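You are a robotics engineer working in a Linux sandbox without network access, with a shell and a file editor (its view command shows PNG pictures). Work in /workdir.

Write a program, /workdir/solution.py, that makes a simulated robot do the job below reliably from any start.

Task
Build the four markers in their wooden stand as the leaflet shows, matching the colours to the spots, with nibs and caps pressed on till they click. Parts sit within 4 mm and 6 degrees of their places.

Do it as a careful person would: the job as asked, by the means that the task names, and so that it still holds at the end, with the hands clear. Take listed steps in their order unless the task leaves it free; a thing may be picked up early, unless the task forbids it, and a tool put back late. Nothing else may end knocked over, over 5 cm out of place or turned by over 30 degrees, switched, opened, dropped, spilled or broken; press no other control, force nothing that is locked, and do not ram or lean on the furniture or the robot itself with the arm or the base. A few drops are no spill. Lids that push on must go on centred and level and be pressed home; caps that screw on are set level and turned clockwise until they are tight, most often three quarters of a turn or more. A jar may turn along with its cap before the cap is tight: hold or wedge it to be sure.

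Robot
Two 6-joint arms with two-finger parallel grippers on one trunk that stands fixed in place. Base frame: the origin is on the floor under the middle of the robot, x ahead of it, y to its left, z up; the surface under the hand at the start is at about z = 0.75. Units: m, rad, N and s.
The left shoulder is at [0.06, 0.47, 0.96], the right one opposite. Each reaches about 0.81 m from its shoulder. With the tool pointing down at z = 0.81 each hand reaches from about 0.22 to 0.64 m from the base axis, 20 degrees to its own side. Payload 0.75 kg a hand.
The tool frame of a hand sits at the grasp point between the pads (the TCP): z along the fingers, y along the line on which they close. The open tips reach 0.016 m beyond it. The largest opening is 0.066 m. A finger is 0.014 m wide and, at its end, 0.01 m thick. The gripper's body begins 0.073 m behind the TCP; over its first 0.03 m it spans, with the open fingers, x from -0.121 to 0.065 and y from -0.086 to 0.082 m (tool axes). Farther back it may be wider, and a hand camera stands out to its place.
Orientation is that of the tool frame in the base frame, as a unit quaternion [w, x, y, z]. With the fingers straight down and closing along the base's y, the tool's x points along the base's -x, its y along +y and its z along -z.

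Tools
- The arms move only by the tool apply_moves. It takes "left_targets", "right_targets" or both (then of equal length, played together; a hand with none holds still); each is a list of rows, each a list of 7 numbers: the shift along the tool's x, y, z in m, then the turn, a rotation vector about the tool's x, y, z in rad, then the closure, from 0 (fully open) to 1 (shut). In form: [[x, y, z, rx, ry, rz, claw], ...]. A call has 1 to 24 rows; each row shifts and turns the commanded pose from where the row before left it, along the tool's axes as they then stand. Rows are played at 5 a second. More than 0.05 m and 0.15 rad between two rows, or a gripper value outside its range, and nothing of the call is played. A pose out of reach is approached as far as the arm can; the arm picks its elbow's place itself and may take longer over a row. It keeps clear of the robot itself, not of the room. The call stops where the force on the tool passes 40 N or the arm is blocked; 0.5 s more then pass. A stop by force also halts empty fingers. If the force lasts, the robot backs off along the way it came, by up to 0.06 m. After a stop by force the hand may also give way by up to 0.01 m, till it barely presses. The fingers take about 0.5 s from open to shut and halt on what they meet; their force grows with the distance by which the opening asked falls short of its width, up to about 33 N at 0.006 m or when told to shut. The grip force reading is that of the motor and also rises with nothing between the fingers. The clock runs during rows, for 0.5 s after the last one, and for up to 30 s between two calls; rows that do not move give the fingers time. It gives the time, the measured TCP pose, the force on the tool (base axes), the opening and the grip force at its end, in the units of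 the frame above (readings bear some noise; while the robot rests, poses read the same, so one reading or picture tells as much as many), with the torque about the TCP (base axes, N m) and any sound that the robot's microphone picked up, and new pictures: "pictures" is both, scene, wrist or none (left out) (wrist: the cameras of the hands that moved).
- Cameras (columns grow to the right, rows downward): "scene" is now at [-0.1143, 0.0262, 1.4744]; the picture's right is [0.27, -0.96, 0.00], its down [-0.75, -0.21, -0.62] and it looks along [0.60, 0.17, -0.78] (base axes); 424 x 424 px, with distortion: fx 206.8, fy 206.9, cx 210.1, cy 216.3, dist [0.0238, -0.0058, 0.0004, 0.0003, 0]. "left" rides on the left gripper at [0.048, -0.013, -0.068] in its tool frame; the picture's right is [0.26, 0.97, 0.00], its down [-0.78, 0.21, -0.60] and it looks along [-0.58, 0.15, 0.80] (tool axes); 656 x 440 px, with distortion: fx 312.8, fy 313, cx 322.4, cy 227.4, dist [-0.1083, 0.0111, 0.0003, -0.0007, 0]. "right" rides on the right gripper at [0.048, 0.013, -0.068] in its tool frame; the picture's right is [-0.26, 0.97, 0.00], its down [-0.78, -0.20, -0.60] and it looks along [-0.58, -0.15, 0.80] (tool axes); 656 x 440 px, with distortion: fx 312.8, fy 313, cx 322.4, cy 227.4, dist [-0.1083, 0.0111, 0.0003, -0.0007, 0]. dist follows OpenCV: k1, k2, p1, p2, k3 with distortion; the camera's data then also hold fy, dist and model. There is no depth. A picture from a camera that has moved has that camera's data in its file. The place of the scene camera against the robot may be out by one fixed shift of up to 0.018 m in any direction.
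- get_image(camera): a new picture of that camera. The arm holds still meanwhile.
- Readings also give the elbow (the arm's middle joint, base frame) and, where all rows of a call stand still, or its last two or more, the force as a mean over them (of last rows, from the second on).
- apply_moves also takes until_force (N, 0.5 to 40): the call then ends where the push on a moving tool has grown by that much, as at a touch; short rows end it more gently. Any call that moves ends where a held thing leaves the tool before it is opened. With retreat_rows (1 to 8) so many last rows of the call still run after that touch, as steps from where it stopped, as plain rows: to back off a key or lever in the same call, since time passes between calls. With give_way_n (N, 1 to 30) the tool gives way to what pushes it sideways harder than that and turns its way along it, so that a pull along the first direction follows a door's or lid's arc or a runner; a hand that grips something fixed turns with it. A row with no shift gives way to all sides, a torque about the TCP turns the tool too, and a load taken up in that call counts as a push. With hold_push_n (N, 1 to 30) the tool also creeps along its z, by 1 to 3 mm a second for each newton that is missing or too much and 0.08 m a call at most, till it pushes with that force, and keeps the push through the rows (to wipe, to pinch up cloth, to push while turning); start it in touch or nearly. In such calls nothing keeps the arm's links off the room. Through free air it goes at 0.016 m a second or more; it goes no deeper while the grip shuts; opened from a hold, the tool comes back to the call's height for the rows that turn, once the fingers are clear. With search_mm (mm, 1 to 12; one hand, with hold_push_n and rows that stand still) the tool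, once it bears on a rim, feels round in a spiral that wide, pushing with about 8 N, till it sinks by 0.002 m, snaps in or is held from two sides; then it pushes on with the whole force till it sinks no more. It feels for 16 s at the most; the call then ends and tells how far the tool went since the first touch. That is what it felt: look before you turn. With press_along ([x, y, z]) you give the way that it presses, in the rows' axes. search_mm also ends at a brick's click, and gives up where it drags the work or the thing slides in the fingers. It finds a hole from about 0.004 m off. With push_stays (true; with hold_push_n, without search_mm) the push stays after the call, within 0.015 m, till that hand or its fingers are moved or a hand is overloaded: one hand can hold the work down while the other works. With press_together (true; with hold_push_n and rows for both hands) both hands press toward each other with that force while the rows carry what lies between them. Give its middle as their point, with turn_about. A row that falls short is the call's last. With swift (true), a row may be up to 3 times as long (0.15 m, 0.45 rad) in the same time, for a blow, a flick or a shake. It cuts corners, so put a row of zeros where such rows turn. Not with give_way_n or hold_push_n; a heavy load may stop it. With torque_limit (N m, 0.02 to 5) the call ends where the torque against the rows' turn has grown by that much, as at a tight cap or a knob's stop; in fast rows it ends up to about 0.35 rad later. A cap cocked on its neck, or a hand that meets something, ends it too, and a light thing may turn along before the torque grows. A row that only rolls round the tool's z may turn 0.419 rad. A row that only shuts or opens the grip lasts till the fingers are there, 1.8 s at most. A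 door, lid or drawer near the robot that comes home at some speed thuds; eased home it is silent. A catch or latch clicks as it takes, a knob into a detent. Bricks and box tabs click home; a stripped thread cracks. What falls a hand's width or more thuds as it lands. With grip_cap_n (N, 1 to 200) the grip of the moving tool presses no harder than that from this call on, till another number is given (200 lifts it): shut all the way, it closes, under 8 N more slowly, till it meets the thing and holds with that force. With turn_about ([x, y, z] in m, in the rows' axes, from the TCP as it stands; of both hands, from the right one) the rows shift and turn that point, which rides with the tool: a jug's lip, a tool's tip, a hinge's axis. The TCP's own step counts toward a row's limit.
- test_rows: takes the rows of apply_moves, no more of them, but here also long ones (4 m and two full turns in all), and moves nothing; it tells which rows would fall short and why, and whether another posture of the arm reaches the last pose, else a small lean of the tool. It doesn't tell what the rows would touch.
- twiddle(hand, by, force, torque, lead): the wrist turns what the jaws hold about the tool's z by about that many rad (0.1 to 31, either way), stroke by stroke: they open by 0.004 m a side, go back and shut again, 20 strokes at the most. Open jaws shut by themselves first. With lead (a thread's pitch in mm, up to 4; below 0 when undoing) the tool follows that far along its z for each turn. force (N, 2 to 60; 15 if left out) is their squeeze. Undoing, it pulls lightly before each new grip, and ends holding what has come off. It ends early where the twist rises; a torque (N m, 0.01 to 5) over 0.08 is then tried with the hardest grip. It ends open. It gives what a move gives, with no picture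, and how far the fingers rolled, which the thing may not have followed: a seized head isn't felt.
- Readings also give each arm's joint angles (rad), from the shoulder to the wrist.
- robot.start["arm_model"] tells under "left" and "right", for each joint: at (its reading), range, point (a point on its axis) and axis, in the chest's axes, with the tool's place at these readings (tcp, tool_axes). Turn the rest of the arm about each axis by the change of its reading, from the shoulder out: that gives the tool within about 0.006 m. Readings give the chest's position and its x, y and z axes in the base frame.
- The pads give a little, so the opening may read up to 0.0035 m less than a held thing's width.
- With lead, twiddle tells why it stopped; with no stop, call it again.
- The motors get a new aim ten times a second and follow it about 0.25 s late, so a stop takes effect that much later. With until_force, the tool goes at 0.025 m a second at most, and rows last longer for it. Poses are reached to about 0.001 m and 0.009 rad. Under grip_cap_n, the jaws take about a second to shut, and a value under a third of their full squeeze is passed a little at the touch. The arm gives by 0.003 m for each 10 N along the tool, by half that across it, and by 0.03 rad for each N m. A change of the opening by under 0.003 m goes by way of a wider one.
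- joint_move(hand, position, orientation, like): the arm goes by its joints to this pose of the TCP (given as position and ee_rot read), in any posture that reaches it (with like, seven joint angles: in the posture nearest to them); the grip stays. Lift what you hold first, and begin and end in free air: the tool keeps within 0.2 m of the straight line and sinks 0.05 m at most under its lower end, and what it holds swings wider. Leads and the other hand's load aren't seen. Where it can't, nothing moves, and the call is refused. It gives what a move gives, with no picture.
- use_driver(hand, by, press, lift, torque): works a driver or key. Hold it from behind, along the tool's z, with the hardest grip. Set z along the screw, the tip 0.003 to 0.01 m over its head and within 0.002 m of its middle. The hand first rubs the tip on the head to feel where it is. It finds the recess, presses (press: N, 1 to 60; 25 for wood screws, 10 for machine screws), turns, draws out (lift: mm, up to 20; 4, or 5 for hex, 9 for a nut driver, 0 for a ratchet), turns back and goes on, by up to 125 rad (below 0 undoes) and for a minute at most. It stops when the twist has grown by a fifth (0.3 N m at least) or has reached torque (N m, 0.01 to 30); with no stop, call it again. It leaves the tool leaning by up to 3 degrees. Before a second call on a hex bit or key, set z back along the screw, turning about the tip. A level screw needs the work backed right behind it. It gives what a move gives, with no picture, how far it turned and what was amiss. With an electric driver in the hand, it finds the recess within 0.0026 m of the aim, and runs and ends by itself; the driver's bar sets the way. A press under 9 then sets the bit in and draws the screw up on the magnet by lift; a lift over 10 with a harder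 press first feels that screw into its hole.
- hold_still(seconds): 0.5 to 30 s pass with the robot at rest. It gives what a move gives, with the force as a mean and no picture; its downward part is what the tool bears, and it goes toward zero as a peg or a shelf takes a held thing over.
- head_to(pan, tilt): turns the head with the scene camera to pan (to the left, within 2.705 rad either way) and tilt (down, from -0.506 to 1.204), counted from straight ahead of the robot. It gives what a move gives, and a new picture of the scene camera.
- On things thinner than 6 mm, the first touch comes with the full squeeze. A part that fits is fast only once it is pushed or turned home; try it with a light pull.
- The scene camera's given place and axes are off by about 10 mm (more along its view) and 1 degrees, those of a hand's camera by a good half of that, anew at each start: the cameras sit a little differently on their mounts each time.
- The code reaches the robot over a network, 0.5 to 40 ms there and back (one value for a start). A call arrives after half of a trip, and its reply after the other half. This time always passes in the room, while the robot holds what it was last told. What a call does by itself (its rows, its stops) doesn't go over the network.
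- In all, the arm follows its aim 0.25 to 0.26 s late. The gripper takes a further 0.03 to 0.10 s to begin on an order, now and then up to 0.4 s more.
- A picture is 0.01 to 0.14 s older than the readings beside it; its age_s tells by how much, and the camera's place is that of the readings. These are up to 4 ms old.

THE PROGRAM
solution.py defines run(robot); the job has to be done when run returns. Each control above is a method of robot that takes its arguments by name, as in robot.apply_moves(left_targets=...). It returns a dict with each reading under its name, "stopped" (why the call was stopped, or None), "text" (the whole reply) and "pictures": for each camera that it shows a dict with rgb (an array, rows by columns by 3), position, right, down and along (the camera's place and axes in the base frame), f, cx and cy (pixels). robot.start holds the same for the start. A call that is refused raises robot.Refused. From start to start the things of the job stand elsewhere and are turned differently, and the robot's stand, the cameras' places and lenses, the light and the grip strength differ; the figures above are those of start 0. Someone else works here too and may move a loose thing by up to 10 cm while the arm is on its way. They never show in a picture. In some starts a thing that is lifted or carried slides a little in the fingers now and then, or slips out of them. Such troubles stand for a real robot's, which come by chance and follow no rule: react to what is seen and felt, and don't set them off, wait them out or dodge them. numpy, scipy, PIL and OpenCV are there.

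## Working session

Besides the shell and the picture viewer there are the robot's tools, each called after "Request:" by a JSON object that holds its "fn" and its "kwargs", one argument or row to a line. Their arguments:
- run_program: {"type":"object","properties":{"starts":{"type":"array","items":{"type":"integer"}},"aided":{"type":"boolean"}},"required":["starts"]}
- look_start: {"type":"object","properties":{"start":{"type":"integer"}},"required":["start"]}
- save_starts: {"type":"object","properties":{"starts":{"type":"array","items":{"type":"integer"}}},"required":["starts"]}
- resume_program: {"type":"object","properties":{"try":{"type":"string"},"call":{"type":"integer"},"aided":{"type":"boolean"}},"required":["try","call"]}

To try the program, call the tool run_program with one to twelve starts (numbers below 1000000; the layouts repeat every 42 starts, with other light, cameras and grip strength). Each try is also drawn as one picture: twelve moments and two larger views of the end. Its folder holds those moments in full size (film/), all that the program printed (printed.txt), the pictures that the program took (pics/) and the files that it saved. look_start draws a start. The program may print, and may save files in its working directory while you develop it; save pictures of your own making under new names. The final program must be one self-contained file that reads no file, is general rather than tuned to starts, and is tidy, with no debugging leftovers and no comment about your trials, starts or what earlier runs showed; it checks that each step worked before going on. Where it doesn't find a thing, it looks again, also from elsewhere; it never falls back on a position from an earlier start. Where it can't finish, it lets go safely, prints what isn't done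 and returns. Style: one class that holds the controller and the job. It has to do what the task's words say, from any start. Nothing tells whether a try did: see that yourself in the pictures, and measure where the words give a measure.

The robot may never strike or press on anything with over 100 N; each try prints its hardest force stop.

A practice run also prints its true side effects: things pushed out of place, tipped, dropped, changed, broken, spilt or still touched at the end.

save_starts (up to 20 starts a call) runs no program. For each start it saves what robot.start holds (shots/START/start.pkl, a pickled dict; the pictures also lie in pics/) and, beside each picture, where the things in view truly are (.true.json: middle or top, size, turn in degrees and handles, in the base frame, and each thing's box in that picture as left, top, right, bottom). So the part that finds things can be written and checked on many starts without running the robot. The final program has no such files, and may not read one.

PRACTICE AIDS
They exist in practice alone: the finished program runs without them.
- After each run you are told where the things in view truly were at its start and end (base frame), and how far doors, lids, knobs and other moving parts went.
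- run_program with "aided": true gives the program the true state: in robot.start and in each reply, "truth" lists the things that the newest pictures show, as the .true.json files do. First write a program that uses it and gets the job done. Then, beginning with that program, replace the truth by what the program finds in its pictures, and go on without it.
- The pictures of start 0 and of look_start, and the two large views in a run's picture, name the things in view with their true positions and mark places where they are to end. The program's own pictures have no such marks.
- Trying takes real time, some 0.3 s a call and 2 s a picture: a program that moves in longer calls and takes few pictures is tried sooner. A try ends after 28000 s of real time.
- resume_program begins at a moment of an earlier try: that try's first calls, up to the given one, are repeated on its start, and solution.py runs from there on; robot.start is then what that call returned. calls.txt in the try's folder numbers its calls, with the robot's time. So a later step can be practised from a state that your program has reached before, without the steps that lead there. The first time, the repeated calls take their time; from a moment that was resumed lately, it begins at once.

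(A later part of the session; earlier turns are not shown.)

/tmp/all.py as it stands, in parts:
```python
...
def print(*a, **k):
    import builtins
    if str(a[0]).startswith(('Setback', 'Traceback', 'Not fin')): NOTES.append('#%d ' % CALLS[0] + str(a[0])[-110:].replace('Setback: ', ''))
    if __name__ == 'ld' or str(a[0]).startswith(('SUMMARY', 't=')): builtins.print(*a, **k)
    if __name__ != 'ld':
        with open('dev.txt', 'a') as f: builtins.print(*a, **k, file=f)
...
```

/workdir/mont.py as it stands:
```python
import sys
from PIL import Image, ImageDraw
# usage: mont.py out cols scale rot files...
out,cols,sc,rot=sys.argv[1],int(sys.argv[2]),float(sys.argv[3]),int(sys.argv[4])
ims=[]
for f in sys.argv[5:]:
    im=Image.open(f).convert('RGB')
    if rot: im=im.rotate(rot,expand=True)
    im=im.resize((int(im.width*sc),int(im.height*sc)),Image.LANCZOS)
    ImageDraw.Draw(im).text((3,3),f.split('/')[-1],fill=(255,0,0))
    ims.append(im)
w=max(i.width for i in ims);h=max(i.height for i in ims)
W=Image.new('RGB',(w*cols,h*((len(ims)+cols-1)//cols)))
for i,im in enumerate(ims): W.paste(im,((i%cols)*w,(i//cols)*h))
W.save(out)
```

Request:
{"fn": "run_program", "kwargs": {
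  "starts": [7016,7020,7023,7027,7031,7034,7038,7041,7044,7049,7052,7055]
}}

```text
start 7016: the program ran to its end; ended at 1010 s after 660 calls; force stops 0; side effects: none; picture: runs/058_start7016/film.png
truly, at the start (base frame, m): marker stand middle [0.5, 0.106, 0.768], turned 166.0 degrees; orange marker barrel middle [0.462, 0.375, 0.775], turned -90.0 degrees; orange ink cartridge middle [0.52, -0.055, 0.802], turned -90.0 degrees; purple marker barrel middle [0.462, 0.475, 0.775], turned -90.0 degrees; purple ink cartridge middle [0.52, -0.155, 0.802], turned -90.0 degrees; green marker barrel middle [0.466, 0.329, 0.775], turned -87.0 degrees; green ink cartridge middle [0.52, -0.005, 0.802], turned -90.0 degrees; blue marker barrel middle [0.462, 0.411, 0.775], turned -89.0 degrees; blue ink cartridge middle [0.52, -0.105, 0.802], turned -90.0 degrees; marker nib middle [0.46, -0.005, 0.797], turned -90.0 degrees; orange round cap middle [0.4, -0.155, 0.789], turned -90.0 degrees; marker nib middle [0.46, -0.055, 0.797], turned -90.0 degrees; purple round cap middle [0.4, -0.105, 0.789], turned -90.0 degrees; marker nib middle [0.46, -0.105, 0.797], turned -90.0 degrees; green round cap middle [0.4, -0.055, 0.789], turned -90.0 degrees; marker nib middle [0.46, -0.155, 0.797], turned -90.0 degrees
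truly, at the end (base frame, m): marker stand middle [0.5, 0.106, 0.768], turned 166.0 degrees; orange marker barrel middle [0.577, 0.08, 0.802], turned 166.0 degrees; purple marker barrel middle [0.525, 0.092, 0.802], turned -104.0 degrees; green marker barrel middle [0.472, 0.105, 0.802], turned -104.0 degrees; blue marker barrel middle [0.42, 0.119, 0.802], turned -104.0 degrees; marker nib middle [0.577, 0.08, 0.865], turned -103.0 degrees; orange round cap middle [0.577, 0.08, 0.883], turned -74.0 degrees; marker nib middle [0.525, 0.092, 0.865], turned -59.0 degrees; purple round cap middle [0.525, 0.092, 0.883], turned -58.0 degrees; marker nib middle [0.472, 0.105, 0.865], turned -149.0 degrees; green round cap middle [0.472, 0.105, 0.883], turned -59.0 degrees; blue round cap middle [0.42, 0.119, 0.883], turned -89.0 degrees; wooden pumpkin middle [0.41, 0.63, 0.775], turned -90.0 degrees; crimper frame middle [0.433, -0.535, 0.803], turned -90.0 degrees; wooden pumpkin middle [0.41, 0.69, 0.775], turned -90.0 degrees; plywood bat middle [0.458, 0.622, 0.772], turned -90.0 degrees

start 7020: the program ran to its end; ended at 1194 s after 783 calls; force stops 0; side effects: none; picture: runs/058_start7020/film.png
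truly, at the start (base frame, m): marker stand middle [0.561, 0.089, 0.768], turned 165.0 degrees; orange marker barrel middle [0.51, 0.328, 0.775], turned -83.0 degrees; orange ink cartridge middle [0.57, -0.105, 0.802], turned -90.0 degrees; purple marker barrel middle [0.512, 0.425, 0.775], turned -90.0 degrees; purple ink cartridge middle [0.57, -0.205, 0.802], turned -90.0 degrees; green marker barrel middle [0.512, 0.275, 0.775], turned -90.0 degrees; green ink cartridge middle [0.57, -0.055, 0.802], turned -90.0 degrees; blue marker barrel middle [0.512, 0.375, 0.775], turned -90.0 degrees; blue ink cartridge middle [0.57, -0.155, 0.802], turned -90.0 degrees; marker nib middle [0.51, -0.055, 0.797], turned -90.0 degrees; orange round cap middle [0.45, -0.205, 0.789], turned -90.0 degrees; marker nib middle [0.51, -0.105, 0.797], turned -90.0 degrees; purple round cap middle [0.45, -0.155, 0.789], turned -90.0 degrees; marker nib middle [0.51, -0.155, 0.797], turned -90.0 degrees; green round cap middle [0.45, -0.105, 0.789], turned -90.0 degrees; marker nib middle [0.51, -0.205, 0.797], turned -90.0 degrees
truly, at the end (base frame, m): marker stand middle [0.562, 0.086, 0.768], turned 164.0 degrees; orange marker barrel middle [0.639, 0.057, 0.802], turned -105.0 degrees; purple marker barrel middle [0.586, 0.072, 0.802], turned -106.0 degrees; green marker barrel middle [0.534, 0.086, 0.802], turned -105.0 degrees; blue marker barrel middle [0.482, 0.102, 0.802], turned -106.0 degrees; marker nib middle [0.639, 0.057, 0.865], turned -75.0 degrees; orange round cap middle [0.639, 0.057, 0.883], turned -164.0 degrees; marker nib middle [0.534, 0.086, 0.865], turned -137.0 degrees; purple round cap middle [0.586, 0.072, 0.883], turned -77.0 degrees; marker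 nib middle [0.586, 0.072, 0.865], turned -154.0 degrees; green round cap middle [0.534, 0.086, 0.883], turned -150.0 degrees; marker nib middle [0.482, 0.102, 0.865], turned -136.0 degrees; blue round cap middle [0.482, 0.102, 0.883], turned -75.0 degrees; wooden pumpkin middle [0.46, 0.58, 0.775], turned -90.0 degrees; wooden pumpkin middle [0.46, 0.64, 0.775], turned -90.0 degrees; crimper frame middle [0.483, -0.585, 0.803], turned -90.0 degrees
Setback: the nib did not go in
Setback: the green cap did not click

start 7023: the program ran to its end; ended at 349 s after 259 calls; force stops 0; side effects: none; picture: runs/058_start7023/film.png
truly, at the start (base frame, m): marker stand middle [0.394, 0.144, 0.768], turned 28.0 degrees; orange marker barrel middle [0.362, 0.375, 0.775], turned -90.0 degrees; orange ink cartridge middle [0.42, -0.055, 0.802], turned -90.0 degrees; purple marker barrel middle [0.362, 0.475, 0.775], turned -90.0 degrees; purple ink cartridge middle [0.42, -0.155, 0.802], turned -90.0 degrees; green marker barrel middle [0.356, 0.33, 0.775], turned -93.0 degrees; green ink cartridge middle [0.42, -0.005, 0.802], turned -90.0 degrees; blue marker barrel middle [0.357, 0.416, 0.775], turned -94.0 degrees; blue ink cartridge middle [0.42, -0.105, 0.802], turned -90.0 degrees; marker nib middle [0.36, -0.005, 0.797], turned -90.0 degrees; orange round cap middle [0.3, -0.155, 0.789], turned -90.0 degrees; marker nib middle [0.36, -0.055, 0.797], turned -90.0 degrees; purple round cap middle [0.3, -0.105, 0.789], turned -90.0 degrees; marker nib middle [0.36, -0.105, 0.797], turned -90.0 degrees; green round cap middle [0.3, -0.055, 0.789], turned -90.0 degrees; marker nib middle [0.36, -0.155, 0.797], turned -90.0 degrees
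truly, at the end (base frame, m): marker stand middle [0.394, 0.144, 0.768], turned 28.0 degrees; orange marker barrel middle [0.362, 0.375, 0.775], turned -90.0 degrees; orange ink cartridge middle [0.42, -0.055, 0.802], turned -90.0 degrees; purple marker barrel middle [0.362, 0.475, 0.775], turned -90.0 degrees; purple ink cartridge middle [0.42, -0.155, 0.802], turned -90.0 degrees; green marker barrel middle [0.356, 0.33, 0.775], turned -93.0 degrees; green ink cartridge middle [0.42, -0.005, 0.802], turned -90.0 degrees; blue marker barrel middle [0.357, 0.416, 0.775], turned -94.0 degrees; blue ink cartridge middle [0.42, -0.105, 0.802], turned -90.0 degrees; marker nib middle [0.36, -0.005, 0.797], turned -90.0 degrees; orange round cap middle [0.3, -0.155, 0.789], turned -90.0 degrees; marker nib middle [0.36, -0.055, 0.797], turned -90.0 degrees; purple round cap middle [0.3, -0.105, 0.789], turned -90.0 degrees; marker nib middle [0.36, -0.105, 0.797], turned -90.0 degrees; green round cap middle [0.3, -0.055, 0.789], turned -90.0 degrees; marker nib middle [0.36, -0.155, 0.797], turned -90.0 degrees
Setback: a part of the kit was not found
Setback: a part of the kit was not found
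Setback: a part of the kit was not found
Setback: a part of the kit was not found
Not finished, as the kit could not be made out. Not in place: all.

start 7027: the program ran to its end; ended at 959 s after 650 calls; force stops 0; side effects: none; picture: runs/058_start7027/film.png
truly, at the start (base frame, m): marker stand middle [0.446, 0.103, 0.768], turned -27.0 degrees; orange marker barrel middle [0.413, 0.324, 0.775], turned -86.0 degrees; orange ink cartridge middle [0.47, -0.105, 0.802], turned -90.0 degrees; purple marker barrel middle [0.413, 0.414, 0.775], turned -91.0 degrees; purple ink cartridge middle [0.47, -0.205, 0.802], turned -90.0 degrees; green marker barrel middle [0.417, 0.266, 0.775], turned -87.0 degrees; green ink cartridge middle [0.47, -0.055, 0.802], turned -90.0 degrees; blue marker barrel middle [0.412, 0.375, 0.775], turned -90.0 degrees; blue ink cartridge middle [0.47, -0.155, 0.802], turned -90.0 degrees; marker nib middle [0.41, -0.055, 0.797], turned -90.0 degrees; orange round cap middle [0.35, -0.205, 0.789], turned -90.0 degrees; marker nib middle [0.41, -0.105, 0.797], turned -90.0 degrees; purple round cap middle [0.35, -0.155, 0.789], turned -90.0 degrees; marker nib middle [0.41, -0.155, 0.797], turned -90.0 degrees; green round cap middle [0.35, -0.105, 0.789], turned -90.0 degrees; marker nib middle [0.41, -0.205, 0.797], turned -90.0 degrees
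truly, at the end (base frame, m): marker stand middle [0.447, 0.102, 0.768], turned -28.0 degrees; orange marker barrel middle [0.379, 0.146, 0.802], turned -117.0 degrees; purple marker barrel middle [0.427, 0.121, 0.802], turned -118.0 degrees; green marker barrel middle [0.475, 0.096, 0.802], turned -118.0 degrees; blue marker barrel middle [0.523, 0.071, 0.802], turned -118.0 degrees; marker nib middle [0.523, 0.071, 0.865], turned -58.0 degrees; orange round cap middle [0.379, 0.146, 0.883], turned 171.0 degrees; marker nib middle [0.475, 0.096, 0.865], turned -60.0 degrees; purple round cap middle [0.427, 0.121, 0.883], turned 169.0 degrees; marker nib middle [0.427, 0.121, 0.865], turned -162.0 degrees; green round cap middle [0.475, 0.096, 0.883], turned -73.0 degrees; marker nib middle [0.379, 0.146, 0.865], turned -177.0 degrees; blue round cap middle [0.523, 0.071, 0.883], turned -58.0 degrees; wooden pumpkin middle [0.36, 0.58, 0.775], turned -90.0 degrees; wooden pumpkin middle [0.36, 0.64, 0.775], turned -90.0 degrees; plywood bat middle [0.408, 0.572, 0.772], turned -90.0 degrees

start 7031: the program ran to its end; ended at 1064 s after 690 calls; force stops 0; side effects: none; picture: runs/058_start7031/film.png
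truly, at the start (base frame, m): marker stand middle [0.428, 0.047, 0.768], turned -47.0 degrees; orange marker barrel middle [0.412, 0.275, 0.775], turned -90.0 degrees; orange ink cartridge middle [0.47, -0.155, 0.802], turned -90.0 degrees; purple marker barrel middle [0.405, 0.369, 0.775], turned -87.0 degrees; purple ink cartridge middle [0.47, -0.255, 0.802], turned -90.0 degrees; green marker barrel middle [0.409, 0.235, 0.775], turned -90.0 degrees; green ink cartridge middle [0.47, -0.105, 0.802], turned -90.0 degrees; blue marker barrel middle [0.408, 0.314, 0.775], turned -95.0 degrees; blue ink cartridge middle [0.47, -0.205, 0.802], turned -90.0 degrees; marker nib middle [0.41, -0.105, 0.797], turned -90.0 degrees; orange round cap middle [0.35, -0.255, 0.789], turned -90.0 degrees; marker nib middle [0.41, -0.155, 0.797], turned -90.0 degrees; purple round cap middle [0.35, -0.205, 0.789], turned -90.0 degrees; marker nib middle [0.41, -0.205, 0.797], turned -90.0 degrees; green round cap middle [0.35, -0.155, 0.789], turned -90.0 degrees; marker nib middle [0.41, -0.255, 0.797], turned -90.0 degrees
truly, at the end (base frame, m): marker stand middle [0.429, 0.047, 0.768], turned -47.0 degrees; orange marker barrel middle [0.38, 0.111, 0.802], turned -137.0 degrees; purple marker barrel middle [0.417, 0.072, 0.802], turned -138.0 degrees; green marker barrel middle [0.454, 0.032, 0.802], turned -137.0 degrees; blue marker barrel middle [0.49, -0.008, 0.802], turned -137.0 degrees; marker nib middle [0.38, 0.111, 0.865], turned -152.0 degrees; orange round cap middle [0.38, 0.111, 0.883], turned 148.0 degrees; purple round cap middle [0.417, 0.072, 0.883], turned 72.0 degrees; marker nib middle [0.417, 0.072, 0.865], turned 176.0 degrees; green round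 cap middle [0.454, 0.032, 0.883], turned 57.0 degrees; marker nib middle [0.454, 0.032, 0.865], turned 147.0 degrees; blue round cap middle [0.49, -0.008, 0.883], turned 13.0 degrees; wooden pumpkin middle [0.36, 0.53, 0.775], turned -90.0 degrees; wooden pumpkin middle [0.36, 0.59, 0.775], turned -90.0 degrees; plywood gravestone middle [0.408, 0.602, 0.779], turned -90.0 degrees; plywood bat middle [0.408, 0.522, 0.772], turned -90.0 degrees

start 7034: the program ran to its end; ended at 984 s after 649 calls; force stops 0; side effects: none; picture: runs/058_start7034/film.png
truly, at the start (base frame, m): marker stand middle [0.496, 0.017, 0.768], turned -63.0 degrees; orange marker barrel middle [0.412, 0.229, 0.775], turned -90.0 degrees; orange ink cartridge middle [0.47, -0.205, 0.802], turned -90.0 degrees; purple marker barrel middle [0.409, 0.323, 0.775], turned -76.0 degrees; purple ink cartridge middle [0.47, -0.305, 0.802], turned -90.0 degrees; green marker barrel middle [0.404, 0.175, 0.775], turned -94.0 degrees; green ink cartridge middle [0.47, -0.155, 0.802], turned -90.0 degrees; blue marker barrel middle [0.406, 0.273, 0.775], turned -94.0 degrees; blue ink cartridge middle [0.47, -0.255, 0.802], turned -90.0 degrees; marker nib middle [0.41, -0.155, 0.797], turned -90.0 degrees; orange round cap middle [0.35, -0.305, 0.789], turned -90.0 degrees; marker nib middle [0.41, -0.205, 0.797], turned -90.0 degrees; purple round cap middle [0.35, -0.255, 0.789], turned -90.0 degrees; marker nib middle [0.41, -0.255, 0.797], turned -90.0 degrees; green round cap middle [0.35, -0.205, 0.789], turned -90.0 degrees; marker nib middle [0.41, -0.305, 0.797], turned -90.0 degrees
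truly, at the end (base frame, m): marker stand middle [0.497, 0.015, 0.768], turned -64.0 degrees; orange marker barrel middle [0.468, 0.091, 0.802], turned -153.0 degrees; purple marker barrel middle [0.492, 0.043, 0.802], turned -154.0 degrees; green marker barrel middle [0.516, -0.005, 0.802], turned -154.0 degrees; blue marker barrel middle [0.54, -0.054, 0.802], turned -153.0 degrees; orange round cap middle [0.468, 0.091, 0.883], turned -64.0 degrees; marker nib middle [0.492, 0.043, 0.865], turned 161.0 degrees; purple round cap middle [0.492, 0.043, 0.883], turned 130.0 degrees; green round cap middle [0.516, -0.005, 0.883], turned 57.0 degrees; marker nib middle [0.468, 0.091, 0.865], turned 86.0 degrees; blue round cap middle [0.54, -0.054, 0.883], turned 43.0 degrees; wooden pumpkin middle [0.36, 0.54, 0.775], turned -90.0 degrees; wooden pumpkin middle [0.36, 0.48, 0.775], turned -90.0 degrees; plywood gravestone middle [0.408, 0.552, 0.779], turned -90.0 degrees; bearing cap middle [0.355, -0.55, 0.759], turned -90.0 degrees; bearing cap middle [0.355, -0.495, 0.759], turned -90.0 degrees

start 7038: the program ran to its end; ended at 1047 s after 690 calls; force stops 0; side effects: none; picture: runs/058_start7038/film.png
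truly, at the start (base frame, m): marker stand middle [0.46, 0.12, 0.768], turned -10.0 degrees; orange marker barrel middle [0.458, 0.276, 0.775], turned -90.0 degrees; orange ink cartridge middle [0.52, -0.155, 0.802], turned -90.0 degrees; purple marker barrel middle [0.463, 0.375, 0.775], turned -81.0 degrees; purple ink cartridge middle [0.52, -0.255, 0.802], turned -90.0 degrees; green marker barrel middle [0.455, 0.221, 0.775], turned -91.0 degrees; green ink cartridge middle [0.52, -0.105, 0.802], turned -90.0 degrees; blue marker barrel middle [0.465, 0.314, 0.775], turned -92.0 degrees; blue ink cartridge middle [0.52, -0.205, 0.802], turned -90.0 degrees; marker nib middle [0.46, -0.105, 0.797], turned -90.0 degrees; orange round cap middle [0.4, -0.255, 0.789], turned -90.0 degrees; marker nib middle [0.46, -0.155, 0.797], turned -90.0 degrees; purple round cap middle [0.4, -0.205, 0.789], turned -90.0 degrees; marker nib middle [0.46, -0.205, 0.797], turned -90.0 degrees; green round cap middle [0.4, -0.155, 0.789], turned -90.0 degrees; marker nib middle [0.46, -0.255, 0.797], turned -90.0 degrees
truly, at the end (base frame, m): marker stand middle [0.463, 0.121, 0.768], turned -10.0 degrees; orange marker barrel middle [0.385, 0.142, 0.802], turned -100.0 degrees; purple marker barrel middle [0.438, 0.133, 0.802], turned -100.0 degrees; green marker barrel middle [0.491, 0.124, 0.802], turned 170.0 degrees; blue marker barrel middle [0.544, 0.114, 0.802], turned -100.0 degrees; orange round cap middle [0.385, 0.142, 0.883], turned 170.0 degrees; marker nib middle [0.385, 0.142, 0.865], turned -145.0 degrees; purple round cap middle [0.438, 0.133, 0.883], turned -55.0 degrees; green round cap middle [0.491, 0.124, 0.883], turned 20.0 degrees; blue round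 cap middle [0.544, 0.114, 0.883], turned -71.0 degrees; wooden pumpkin middle [0.41, 0.53, 0.775], turned -90.0 degrees; wooden pumpkin middle [0.41, 0.59, 0.775], turned -90.0 degrees; bearing cap middle [0.405, -0.5, 0.759], turned -90.0 degrees; plywood gravestone middle [0.458, 0.602, 0.779], turned -90.0 degrees; plywood bat middle [0.458, 0.522, 0.772], turned -90.0 degrees; crimper frame middle [0.433, -0.635, 0.803], turned -90.0 degrees
Setback: the nib did not go in

start 7041: the program ran to its end; ended at 1077 s after 742 calls; force stops 0; side effects: none; picture: runs/058_start7041/film.png
truly, at the start (base frame, m): marker stand middle [0.46, 0.192, 0.768], turned 5.0 degrees; orange marker barrel middle [0.464, 0.333, 0.775], turned -86.0 degrees; orange ink cartridge middle [0.52, -0.105, 0.802], turned -90.0 degrees; purple marker barrel middle [0.459, 0.412, 0.775], turned -91.0 degrees; purple ink cartridge middle [0.52, -0.205, 0.802], turned -90.0 degrees; green marker barrel middle [0.455, 0.287, 0.775], turned -94.0 degrees; green ink cartridge middle [0.52, -0.055, 0.802], turned -90.0 degrees; blue marker barrel middle [0.462, 0.375, 0.775], turned -90.0 degrees; blue ink cartridge middle [0.52, -0.155, 0.802], turned -90.0 degrees; marker nib middle [0.46, -0.055, 0.797], turned -90.0 degrees; orange round cap middle [0.4, -0.205, 0.789], turned -90.0 degrees; marker nib middle [0.46, -0.105, 0.797], turned -90.0 degrees; purple round cap middle [0.4, -0.155, 0.789], turned -90.0 degrees; marker nib middle [0.46, -0.155, 0.797], turned -90.0 degrees; green round cap middle [0.4, -0.105, 0.789], turned -90.0 degrees; marker nib middle [0.46, -0.205, 0.797], turned -90.0 degrees
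truly, at the end (base frame, m): marker stand middle [0.462, 0.192, 0.768], turned 5.0 degrees; orange marker barrel middle [0.381, 0.192, 0.802], turned -174.0 degrees; purple marker barrel middle [0.434, 0.197, 0.802], turned -85.0 degrees; green marker barrel middle [0.488, 0.202, 0.802], turned -174.0 degrees; blue marker barrel middle [0.542, 0.208, 0.802], turned -85.0 degrees; marker nib middle [0.542, 0.208, 0.865], turned -39.0 degrees; orange round cap middle [0.381, 0.192, 0.883], turned -84.0 degrees; marker nib middle [0.434, 0.197, 0.865], turned -145.0 degrees; purple round cap middle [0.434, 0.197, 0.883], turned -70.0 degrees; marker nib middle [0.488, 0.202, 0.865], turned -115.0 degrees; green round cap middle [0.488, 0.202, 0.883], turned -54.0 degrees; marker nib middle [0.381, 0.192, 0.865], turned -114.0 degrees; blue round cap middle [0.542, 0.208, 0.883], turned -54.0 degrees; wooden pumpkin middle [0.41, 0.58, 0.775], turned -90.0 degrees; wooden pumpkin middle [0.41, 0.64, 0.775], turned -90.0 degrees; crimper frame middle [0.433, -0.585, 0.803], turned -90.0 degrees
Setback: the stand is not where it was

start 7044: the program ran to its end; ended at 1028 s after 673 calls; force stops 0; side effects: none; picture: runs/058_start7044/film.png
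truly, at the start (base frame, m): marker stand middle [0.384, 0.057, 0.768], turned 100.0 degrees; orange marker barrel middle [0.359, 0.274, 0.775], turned -94.0 degrees; orange ink cartridge middle [0.42, -0.155, 0.802], turned -90.0 degrees; purple marker barrel middle [0.362, 0.371, 0.775], turned -93.0 degrees; purple ink cartridge middle [0.42, -0.255, 0.802], turned -90.0 degrees; green marker barrel middle [0.362, 0.225, 0.775], turned -90.0 degrees; green ink cartridge middle [0.42, -0.105, 0.802], turned -90.0 degrees; blue marker barrel middle [0.363, 0.321, 0.775], turned -82.0 degrees; blue ink cartridge middle [0.42, -0.205, 0.802], turned -90.0 degrees; marker nib middle [0.36, -0.105, 0.797], turned -90.0 degrees; orange round cap middle [0.3, -0.255, 0.789], turned -90.0 degrees; marker nib middle [0.36, -0.155, 0.797], turned -90.0 degrees; purple round cap middle [0.3, -0.205, 0.789], turned -90.0 degrees; marker nib middle [0.36, -0.205, 0.797], turned -90.0 degrees; green round cap middle [0.3, -0.155, 0.789], turned -90.0 degrees; marker nib middle [0.36, -0.255, 0.797], turned -90.0 degrees
truly, at the end (base frame, m): marker stand middle [0.385, 0.055, 0.768], turned 100.0 degrees; orange marker barrel middle [0.392, -0.026, 0.802], turned -170.0 degrees; purple marker barrel middle [0.383, 0.027, 0.802], turned -170.0 degrees; green marker barrel middle [0.374, 0.081, 0.802], turned -170.0 degrees; blue marker barrel middle [0.365, 0.133, 0.802], turned -170.0 degrees; marker nib middle [0.392, -0.026, 0.865], turned 174.0 degrees; orange round cap middle [0.392, -0.026, 0.883], turned 70.0 degrees; marker nib middle [0.383, 0.027, 0.865], turned 144.0 degrees; purple round cap middle [0.383, 0.027, 0.883], turned 144.0 degrees; marker nib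 middle [0.365, 0.133, 0.865], turned 158.0 degrees; green round cap middle [0.374, 0.081, 0.883], turned 69.0 degrees; marker nib middle [0.374, 0.081, 0.865], turned 159.0 degrees; blue round cap middle [0.365, 0.133, 0.883], turned -66.0 degrees; wooden pumpkin middle [0.31, 0.59, 0.775], turned -90.0 degrees; wooden pumpkin middle [0.31, 0.53, 0.775], turned -90.0 degrees; plywood gravestone middle [0.358, 0.602, 0.779], turned -90.0 degrees

start 7049: the program ran to its end; ended at 1111 s after 708 calls; force stops 0; side effects: none; picture: runs/058_start7049/film.png
truly, at the start (base frame, m): marker stand middle [0.349, 0.21, 0.768], turned 109.0 degrees; orange marker barrel middle [0.362, 0.425, 0.775], turned -90.0 degrees; orange ink cartridge middle [0.42, -0.005, 0.802], turned -90.0 degrees; purple marker barrel middle [0.362, 0.525, 0.775], turned -90.0 degrees; purple ink cartridge middle [0.42, -0.105, 0.802], turned -90.0 degrees; green marker barrel middle [0.363, 0.378, 0.775], turned -98.0 degrees; green ink cartridge middle [0.42, 0.045, 0.802], turned -90.0 degrees; blue marker barrel middle [0.361, 0.489, 0.775], turned -89.0 degrees; blue ink cartridge middle [0.42, -0.055, 0.802], turned -90.0 degrees; marker nib middle [0.36, 0.045, 0.797], turned -90.0 degrees; orange round cap middle [0.3, -0.105, 0.789], turned -90.0 degrees; marker nib middle [0.36, -0.005, 0.797], turned -90.0 degrees; purple round cap middle [0.3, -0.055, 0.789], turned -90.0 degrees; marker nib middle [0.36, -0.055, 0.797], turned -90.0 degrees; green round cap middle [0.3, -0.005, 0.789], turned -90.0 degrees; marker nib middle [0.36, -0.105, 0.797], turned -90.0 degrees
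truly, at the end (base frame, m): marker stand middle [0.35, 0.21, 0.768], turned 109.0 degrees; orange marker barrel middle [0.37, 0.13, 0.802], turned -161.0 degrees; purple marker barrel middle [0.352, 0.182, 0.802], turned -71.0 degrees; green marker barrel middle [0.334, 0.233, 0.802], turned -161.0 degrees; blue marker barrel middle [0.316, 0.283, 0.802], turned 109.0 degrees; orange round cap middle [0.37, 0.13, 0.883], turned -87.0 degrees; purple round cap middle [0.352, 0.182, 0.883], turned -70.0 degrees; marker nib middle [0.352, 0.182, 0.865], turned 93.0 degrees; green round cap middle [0.334, 0.233, 0.883], turned -55.0 degrees; marker nib middle [0.37, 0.13, 0.865], turned -147.0 degrees; blue round cap middle [0.316, 0.283, 0.883], turned 155.0 degrees; hand wheel middle [0.29, -0.676, 0.78], turned -131.0 degrees; crimper frame middle [0.333, -0.485, 0.803], turned -90.0 degrees; wooden pumpkin middle [0.31, 0.68, 0.775], turned -90.0 degrees; tall tree middle [0.442, 0.666, 0.809], turned -90.0 degrees; plywood bat middle [0.358, 0.672, 0.772], turned -90.0 degrees

start 7052: the program ran to its end; ended at 1106 s after 721 calls; force stops 0; side effects: none; picture: runs/058_start7052/film.png
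truly, at the start (base frame, m): marker stand middle [0.57, -0.004, 0.768], turned 138.0 degrees; orange marker barrel middle [0.511, 0.211, 0.775], turned -89.0 degrees; orange ink cartridge middle [0.57, -0.205, 0.802], turned -90.0 degrees; purple marker barrel middle [0.512, 0.325, 0.775], turned -90.0 degrees; purple ink cartridge middle [0.57, -0.305, 0.802], turned -90.0 degrees; green marker barrel middle [0.512, 0.175, 0.775], turned -90.0 degrees; green ink cartridge middle [0.57, -0.155, 0.802], turned -90.0 degrees; blue marker barrel middle [0.51, 0.282, 0.775], turned -92.0 degrees; blue ink cartridge middle [0.57, -0.255, 0.802], turned -90.0 degrees; marker nib middle [0.51, -0.155, 0.797], turned -90.0 degrees; orange round cap middle [0.45, -0.305, 0.789], turned -90.0 degrees; marker nib middle [0.51, -0.205, 0.797], turned -90.0 degrees; purple round cap middle [0.45, -0.255, 0.789], turned -90.0 degrees; marker nib middle [0.51, -0.255, 0.797], turned -90.0 degrees; green round cap middle [0.45, -0.205, 0.789], turned -90.0 degrees; marker nib middle [0.51, -0.305, 0.797], turned -90.0 degrees
truly, at the end (base frame, m): marker stand middle [0.568, -0.006, 0.768], turned 138.0 degrees; orange marker barrel middle [0.624, -0.066, 0.802], turned 138.0 degrees; purple marker barrel middle [0.583, -0.03, 0.802], turned -132.0 degrees; green marker barrel middle [0.543, 0.006, 0.802], turned -42.0 degrees; blue marker barrel middle [0.503, 0.042, 0.802], turned -133.0 degrees; marker nib middle [0.624, -0.066, 0.865], turned -148.0 degrees; orange round cap middle [0.624, -0.066, 0.883], turned 168.0 degrees; marker nib middle [0.543, 0.006, 0.865], turned -164.0 degrees; purple round cap middle [0.583, -0.03, 0.883], turned -178.0 degrees; marker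 nib middle [0.583, -0.03, 0.865], turned -163.0 degrees; green round cap middle [0.543, 0.006, 0.883], turned 18.0 degrees; marker nib middle [0.503, 0.042, 0.865], turned -148.0 degrees; blue round cap middle [0.503, 0.042, 0.883], turned 1.0 degrees; wooden pumpkin middle [0.46, 0.54, 0.775], turned -90.0 degrees; wooden pumpkin middle [0.46, 0.48, 0.775], turned -90.0 degrees; bearing cap middle [0.455, -0.55, 0.759], turned -90.0 degrees

start 7055: the program ran to its end; ended at 1360 s after 809 calls; force stops 0; side effects: none; picture: runs/058_start7055/film.png
truly, at the start (base frame, m): marker stand middle [0.388, 0.213, 0.768], turned 69.0 degrees; orange marker barrel middle [0.362, 0.423, 0.775], turned -79.0 degrees; orange ink cartridge middle [0.42, -0.005, 0.802], turned -90.0 degrees; purple marker barrel middle [0.362, 0.515, 0.775], turned -92.0 degrees; purple ink cartridge middle [0.42, -0.105, 0.802], turned -90.0 degrees; green marker barrel middle [0.362, 0.375, 0.775], turned -90.0 degrees; green ink cartridge middle [0.42, 0.045, 0.802], turned -90.0 degrees; blue marker barrel middle [0.362, 0.475, 0.775], turned -90.0 degrees; blue ink cartridge middle [0.42, -0.055, 0.802], turned -90.0 degrees; marker nib middle [0.36, 0.045, 0.797], turned -90.0 degrees; orange round cap middle [0.3, -0.105, 0.789], turned -90.0 degrees; marker nib middle [0.36, -0.005, 0.797], turned -90.0 degrees; purple round cap middle [0.3, -0.055, 0.789], turned -90.0 degrees; marker nib middle [0.36, -0.055, 0.797], turned -90.0 degrees; green round cap middle [0.3, -0.005, 0.789], turned -90.0 degrees; marker nib middle [0.36, -0.105, 0.797], turned -90.0 degrees
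truly, at the end (base frame, m): marker stand middle [0.388, 0.211, 0.768], turned 69.0 degrees; orange marker barrel middle [0.353, 0.138, 0.802], turned -111.0 degrees; purple marker barrel middle [0.371, 0.189, 0.802], turned -111.0 degrees; green marker barrel middle [0.391, 0.239, 0.802], turned -111.0 degrees; blue marker barrel middle [0.41, 0.29, 0.802], turned -111.0 degrees; orange round cap middle [0.353, 0.138, 0.883], turned -141.0 degrees; purple round cap middle [0.371, 0.189, 0.883], turned 99.0 degrees; green round cap middle [0.391, 0.239, 0.883], turned 68.0 degrees; marker nib middle [0.353, 0.138, 0.865], turned 54.0 degrees; blue round cap middle [0.41, 0.29, 0.883], turned 54.0 degrees; hand wheel middle [0.29, -0.676, 0.78], turned -131.0 degrees; crimper frame middle [0.333, -0.485, 0.803], turned -90.0 degrees; wooden pumpkin middle [0.31, 0.68, 0.775], turned -90.0 degrees; rubber roller middle [0.365, -0.691, 0.773], turned 180.0 degrees; plywood bat middle [0.358, 0.672, 0.772], turned -90.0 degrees; tall tree middle [0.442, 0.666, 0.809], turned -90.0 degrees
```

```bash
cd /workdir/runs/058_start7023; ls pics/*.png | head -30 | tr '\n' ' '; cd /workdir; python mont.py /tmp/m.jpg 4 0.7 0 $(ls runs/058_start7023/pics/*.png | sed -n 3,18p)
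```

```text
pics/000_left.png pics/000_right.png pics/000_scene.png pics/008_right.png pics/012_right.png pics/018_right.png pics/024_left.png pics/030_left.png pics/036_left.png pics/040_left.png pics/043_left.png pics/047_left.png pics/050_left.png pics/054_left.png pics/058_left.png pics/061_left.png pics/065_left.png pics/068_left.png pics/072_left.png pics/076_left.png pics/082_scene.png pics/086_right.png pics/090_right.png pics/096_right.png pics/102_left.png pics/108_left.png pics/114_left.png pics/117_left.png pics/121_left.png pics/124_left.png 
```

View /tmp/m.jpg

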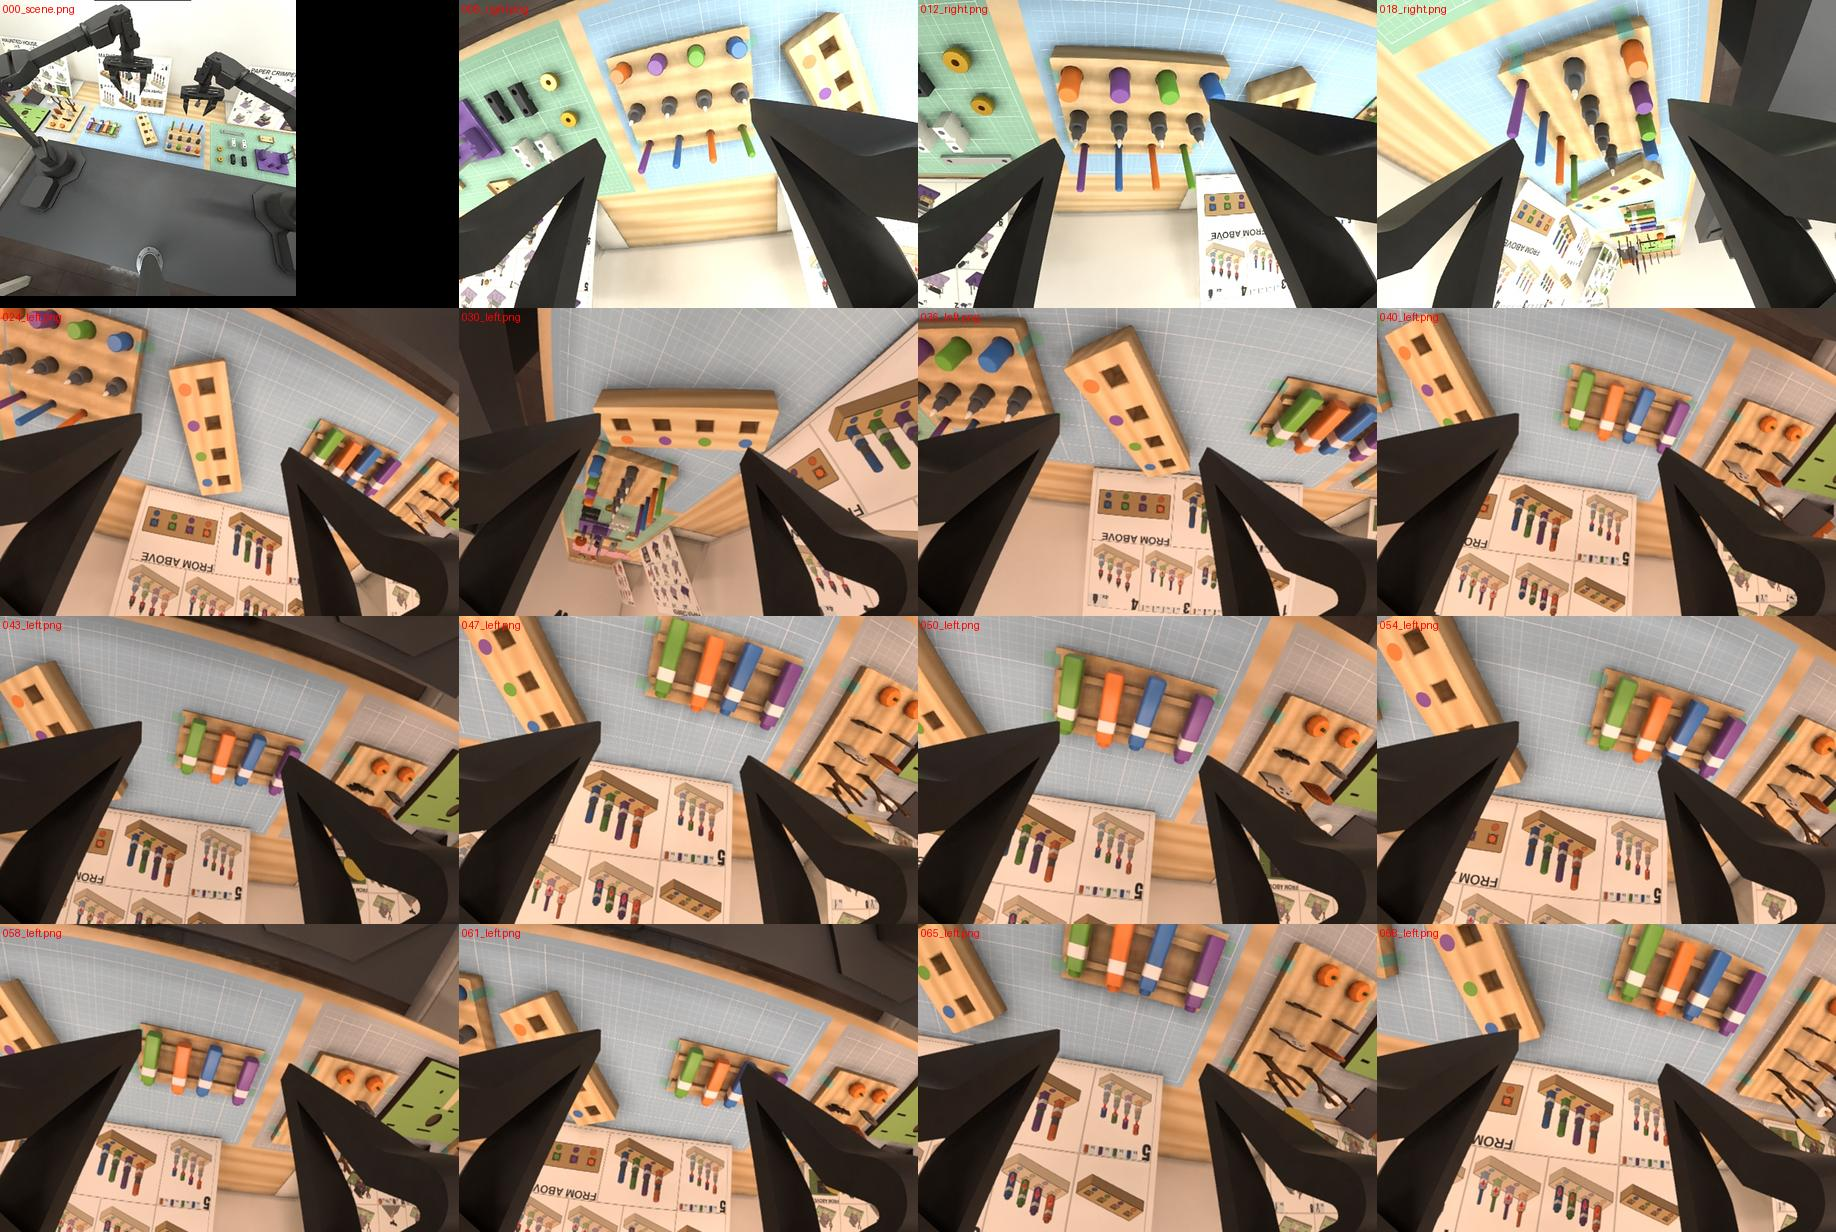

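```bash
cd /workdir; ls shots | wc -l; ls shots/5000 shots/5000/pics; cat > /tmp/wb.py <<'E'
import glob,os,cv2,numpy as np,pickle
rows=[]
for d in sorted(glob.glob('/workdir/runs/0[45]*_start*')):
    P=sorted(glob.glob(d+'/pics/*.png'))
    if len(P)<10 or not os.path.exists(d+'/pics/000_left.png'): continue
    for side in ('left','right'):
        F=[f for f in P if f.endswith(side+'.png')][:6]
        out=[]
        for f in F:
            im=cv2.GaussianBlur(cv2.imread(f)[...,::-1].astype(np.float32),(0,0),1.5)
            v=im.max(2)
            low=im[250:]; m=(v[250:]<70)
            fin=low[m].mean(0)
            out.append([fin[0]/fin[1],fin[2]/fin[1],fin[1],m.mean()])
        out=np.array(out); rows.append((os.path.basename(d),side,out))
seen=set()
for n,s,o in rows:
    k=(n.split('start')[1],s)
    if k in seen: continue
    seen.add(k); print(n,s[0],'r/g',np.round(o[:,0],2),'b/g',np.round(o[:,1],2),'g',np.round(o[:,2]).astype(int))
E
python /tmp/wb.py | tail -64
```

```text
242
shots/5000:
pics
start.pkl

shots/5000/pics:
000_left.json
000_left.png
000_left.true.json
000_right.json
000_right.png
000_right.true.json
000_scene.json
000_scene.png
000_scene.true.json
042_start1201 l r/g [1.08 1.08 1.08 1.08 1.08 1.09] b/g [0.93 0.94 0.94 0.94 0.94 0.94] g [40 29 27 30 31 28]
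042_start1201 r r/g [1.08 1.08 1.08 1.08 1.08 1.08] b/g [0.9  0.91 0.89 0.89 0.91 0.89] g [40 41 31 39 41 32]
042_start2350 l r/g [1.12 1.12 1.12 1.13 1.12 1.12] b/g [0.89 0.89 0.89 0.89 0.89 0.89] g [30 31 33 30 27 34]
042_start2350 r r/g [1.07 1.07 1.08 1.07 1.07 1.08] b/g [0.93 0.93 0.92 0.92 0.93 0.92] g [39 39 32 40 41 33]
042_start498 l r/g [0.98 0.98 0.97 0.97 0.97 0.98] b/g [0.98 0.98 1.   1.   0.99 0.98] g [33 33 32 31 35 45]
042_start498 r r/g [0.94 0.94 0.95 0.95 0.95 0.94] b/g [1.   0.99 0.98 0.98 0.99 1.  ] g [33 29 26 38 32 27]
042_start499 l r/g [1.01 1.01 1.01 1.01 1.01 1.  ] b/g [0.91 0.91 0.91 0.92 0.91 0.91] g [31 28 34 29 32 30]
042_start499 r r/g [1.09 1.06 1.07 1.06 1.06 1.05] b/g [0.9  0.92 0.91 0.9  0.91 0.93] g [34 35 29 29 30 34]
042_start502 l r/g [1.04 1.04 1.03 1.04 1.02 1.03] b/g [0.98 0.98 0.99 0.98 0.99 0.98] g [34 32 37 30 28 36]
042_start502 r r/g [0.99 0.99 0.99 0.98 1.   0.99] b/g [1.02 1.02 1.01 1.01 1.02 1.03] g [38 40 31 36 36 31]
042_start503 l r/g [1.04 1.04 1.03 1.03 1.03 1.02] b/g [0.92 0.92 0.92 0.92 0.92 0.93] g [44 41 41 39 39 42]
042_start503 r r/g [1.02 1.02 1.02 1.02 1.03 1.01] b/g [0.93 0.94 0.93 0.93 0.93 0.94] g [46 46 39 45 40 30]
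052_start5018 l r/g [0.97 0.97 0.97 0.96 0.97 0.97] b/g [1.   1.   1.   1.01 1.   1.  ] g [32 33 32 30 34 37]
052_start5018 r r/g [1.   0.99 1.   1.   1.   0.97] b/g [0.99 1.   1.   0.99 0.99 1.  ] g [32 30 24 30 31 25]
052_start5031 l r/g [1.01 1.01 1.   1.   1.   1.01] b/g [1.02 1.02 1.03 1.03 1.02 1.02] g [30 30 35 29 32 33]
052_start5031 r r/g [0.94 0.94 0.94 0.94 0.94 0.96] b/g [1.06 1.07 1.06 1.04 1.06 1.05] g [31 33 28 34 34 31]
052_start5050 l r/g [0.97 0.96 0.96 0.97 0.96 0.97] b/g [1.   1.   1.   1.01 1.   1.  ] g [39 36 34 36 40 38]
052_start5050 r r/g [0.93 0.93 0.93 0.92 0.94 0.91] b/g [1.08 1.07 1.07 1.05 1.07 1.09] g [33 35 31 36 31 27]
052_start5063 l r/g [1.1  1.1  1.09 1.1  1.09 1.09] b/g [0.92 0.91 0.93 0.92 0.92 0.92] g [26 25 26 23 29 31]
052_start5063 r r/g [1.03 1.03 1.04 1.03 1.03 1.01] b/g [0.95 0.95 0.94 0.94 0.95 0.96] g [38 41 33 41 35 29]
052_start5113 l r/g [1.18 1.18 1.16 1.18 1.17 1.16] b/g [0.87 0.88 0.88 0.88 0.87 0.88] g [37 36 40 32 37 39]
052_start5113 r r/g [1.1  1.1  1.1  1.1  1.1  1.09] b/g [0.87 0.87 0.88 0.87 0.88 0.88] g [50 50 49 51 50 50]
052_start5160 l r/g [1.04 1.05 1.04 1.05 1.03 1.04] b/g [0.92 0.92 0.92 0.93 0.93 0.93] g [44 40 40 36 37 39]
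052_start5160 r r/g [0.99 0.99 0.99 0.99 1.   0.98] b/g [0.93 0.94 0.92 0.92 0.92 0.94] g [41 34 29 36 34 29]
054_start475 l r/g [1.13 1.14 1.12 1.13 1.13 1.12] b/g [0.92 0.91 0.93 0.92 0.92 0.92] g [34 27 32 27 28 37]
054_start475 r r/g [1.05 1.06 1.06 1.04 1.05] b/g [0.93 0.93 0.92 0.93 0.93] g [44 40 39 40 36]
056_start5028 l r/g [0.99 0.99 0.98 0.98 0.98 0.98] b/g [0.97 0.98 0.98 0.98 0.98 0.98] g [33 36 33 32 37 41]
056_start5028 r r/g [1.18 1.19 1.2  1.18 1.19 1.2 ] b/g [0.88 0.88 0.86 0.86 0.88 0.89] g [38 39 32 35 37 24]
056_start5037 l r/g [1.13 1.14 1.13 1.12 1.12 1.12] b/g [0.88 0.86 0.87 0.88 0.87 0.86] g [40 38 39 38 42 37]
056_start5037 r r/g [1.13 1.14 1.14 1.13 1.14 1.12] b/g [0.87 0.86 0.85 0.86 0.86 0.88] g [49 40 43 42 35 37]
056_start5062 l r/g [1.04 1.05 1.05 1.05 1.04 1.05] b/g [0.95 0.95 0.95 0.95 0.95 0.94] g [35 34 39 29 37 40]
056_start5062 r r/g [1.05 1.05 1.05 1.04 1.05 1.05] b/g [0.94 0.94 0.93 0.93 0.94 0.95] g [38 35 34 42 37 30]
056_start5098 l r/g [1.09 1.09 1.08 1.09 1.09 1.08] b/g [0.92 0.92 0.92 0.92 0.91 0.92] g [41 41 45 39 40 44]
056_start5098 r r/g [1.1  1.1  1.1  1.1  1.11 1.1 ] b/g [0.92 0.92 0.9  0.89 0.9  0.92] g [42 40 33 37 35 28]
056_start5162 l r/g [1.07 1.06 1.05 1.05 1.06 1.05] b/g [0.95 0.95 0.95 0.95 0.94 0.95] g [27 28 33 31 30 27]
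056_start5162 r r/g [1.01 1.   1.01 1.   1.   1.01] b/g [0.95 0.95 0.95 0.92 0.95 0.95] g [29 37 29 32 33 34]
057_start5020 l r/g [0.98 0.99 0.99 0.98 0.98 0.99] b/g [1.03 1.02 1.02 1.03 1.02 1.01] g [40 39 44 37 41 42]
057_start5020 r r/g [0.98 0.97 0.98 0.97 0.98 0.98] b/g [1.02 1.03 1.02 1.01 1.03 1.03] g [35 34 33 35 35 30]
057_start5064 l r/g [1.1  1.1  1.11 1.11 1.1  1.1 ] b/g [0.92 0.92 0.91 0.92 0.92 0.92] g [34 34 36 29 38 31]
057_start5064 r r/g [1.07 1.05 1.06 1.05 1.06 1.03] b/g [0.94 0.95 0.94 0.93 0.94 0.98] g [39 41 36 35 35 38]
058_start7016 l r/g [1.06 1.06 1.04 1.05 1.05 1.05] b/g [0.94 0.93 0.95 0.94 0.94 0.94] g [37 36 35 35 39 35]
058_start7016 r r/g [1.05 1.04 1.05 1.04 1.05 1.05] b/g [0.93 0.93 0.92 0.92 0.93 0.93] g [40 36 34 44 36 35]
058_start7020 l r/g [1.07 1.07 1.06 1.05 1.06 1.06] b/g [0.89 0.88 0.88 0.9  0.88 0.89] g [32 34 33 30 36 34]
058_start7020 r r/g [1.15 1.13 1.15 1.13 1.13 1.13] b/g [0.81 0.8  0.79 0.8  0.8  0.81] g [42 40 33 36 37 41]
058_start7023 l r/g [1.32 1.31 1.3  1.31 1.31 1.31] b/g [0.79 0.8  0.81 0.81 0.8  0.8 ] g [28 30 29 27 29 26]
058_start7023 r r/g [1.05 1.05 1.04 1.04 1.05 1.04] b/g [0.91 0.91 0.9  0.89 0.91 0.9 ] g [51 48 40 44 48 41]
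058_start7027 l r/g [1.05 1.05 1.03 1.03 1.04 1.03] b/g [0.95 0.95 0.98 0.97 0.96 0.97] g [21 21 26 22 21 30]
058_start7027 r r/g [1.01 1.01 1.01 1.01 1.02 1.  ] b/g [0.95 0.95 0.94 0.94 0.95 0.97] g [41 34 31 38 37 33]
058_start7031 l r/g [1.06 1.06 1.06 1.06 1.05 1.06] b/g [0.9  0.9  0.91 0.9  0.9  0.9 ] g [34 35 32 33 33 30]
058_start7031 r r/g [1.08 1.07 1.08 1.06 1.08 1.07] b/g [0.87 0.88 0.87 0.87 0.89 0.89] g [34 36 31 34 35 30]
058_start7034 l r/g [1.02 1.02 1.01 1.01 1.02 1.01] b/g [0.98 0.98 0.98 0.99 0.98 0.98] g [32 34 32 32 39 37]
058_start7034 r r/g [1.09 1.09 1.09 1.09 1.1  1.07] b/g [0.93 0.93 0.93 0.92 0.92 0.95] g [37 32 30 30 28 26]
058_start7038 l r/g [0.98 0.98 0.99 0.97 0.98 0.98] b/g [1.04 1.04 1.03 1.04 1.03 1.03] g [39 40 40 33 41 40]
058_start7038 r r/g [1.04 1.04 1.04 1.04 1.04 1.03] b/g [1.   1.   1.   0.99 1.   1.02] g [40 36 36 39 40 32]
058_start7041 l r/g [1.03 1.04 1.04 1.03 1.04 1.03] b/g [0.96 0.96 0.95 0.96 0.95 0.96] g [38 38 35 34 40 40]
058_start7041 r r/g [1.05 1.04 1.05 1.04 1.05 1.03] b/g [0.93 0.92 0.92 0.91 0.92 0.95] g [33 32 33 40 33 34]
058_start7044 l r/g [1.14 1.14 1.13 1.15 1.13 1.13] b/g [0.91 0.91 0.92 0.91 0.91 0.92] g [37 35 33 32 40 37]
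058_start7044 r r/g [1.08 1.08 1.09 1.07 1.09 1.07] b/g [0.97 0.96 0.96 0.96 0.97 0.99] g [41 38 31 37 40 31]
058_start7049 l r/g [0.99 0.99 0.99 0.99 0.98 0.99] b/g [1.   0.99 1.   1.   1.   0.99] g [33 30 31 28 34 33]
058_start7049 r r/g [1.01 1.01 1.01 1.   1.01 1.01] b/g [1.03 1.03 1.03 1.03 1.02 1.03] g [52 52 52 53 52 52]
058_start7052 l r/g [1.03 1.04 1.03 1.03 1.03 1.03] b/g [0.98 0.97 0.98 0.98 0.97 0.97] g [32 31 30 30 34 38]
058_start7052 r r/g [1.13 1.13 1.12 1.12 1.12 1.14] b/g [0.92 0.92 0.92 0.91 0.92 0.92] g [33 33 36 27 34 26]
058_start7055 l r/g [1.13 1.13 1.13 1.12 1.13 1.11] b/g [0.85 0.85 0.85 0.86 0.85 0.85] g [43 35 37 34 34 40]
058_start7055 r r/g [1.08 1.08 1.07 1.07 1.08 1.09] b/g [0.9  0.9  0.89 0.9  0.89 0.89] g [42 35 32 41 32 31]
```

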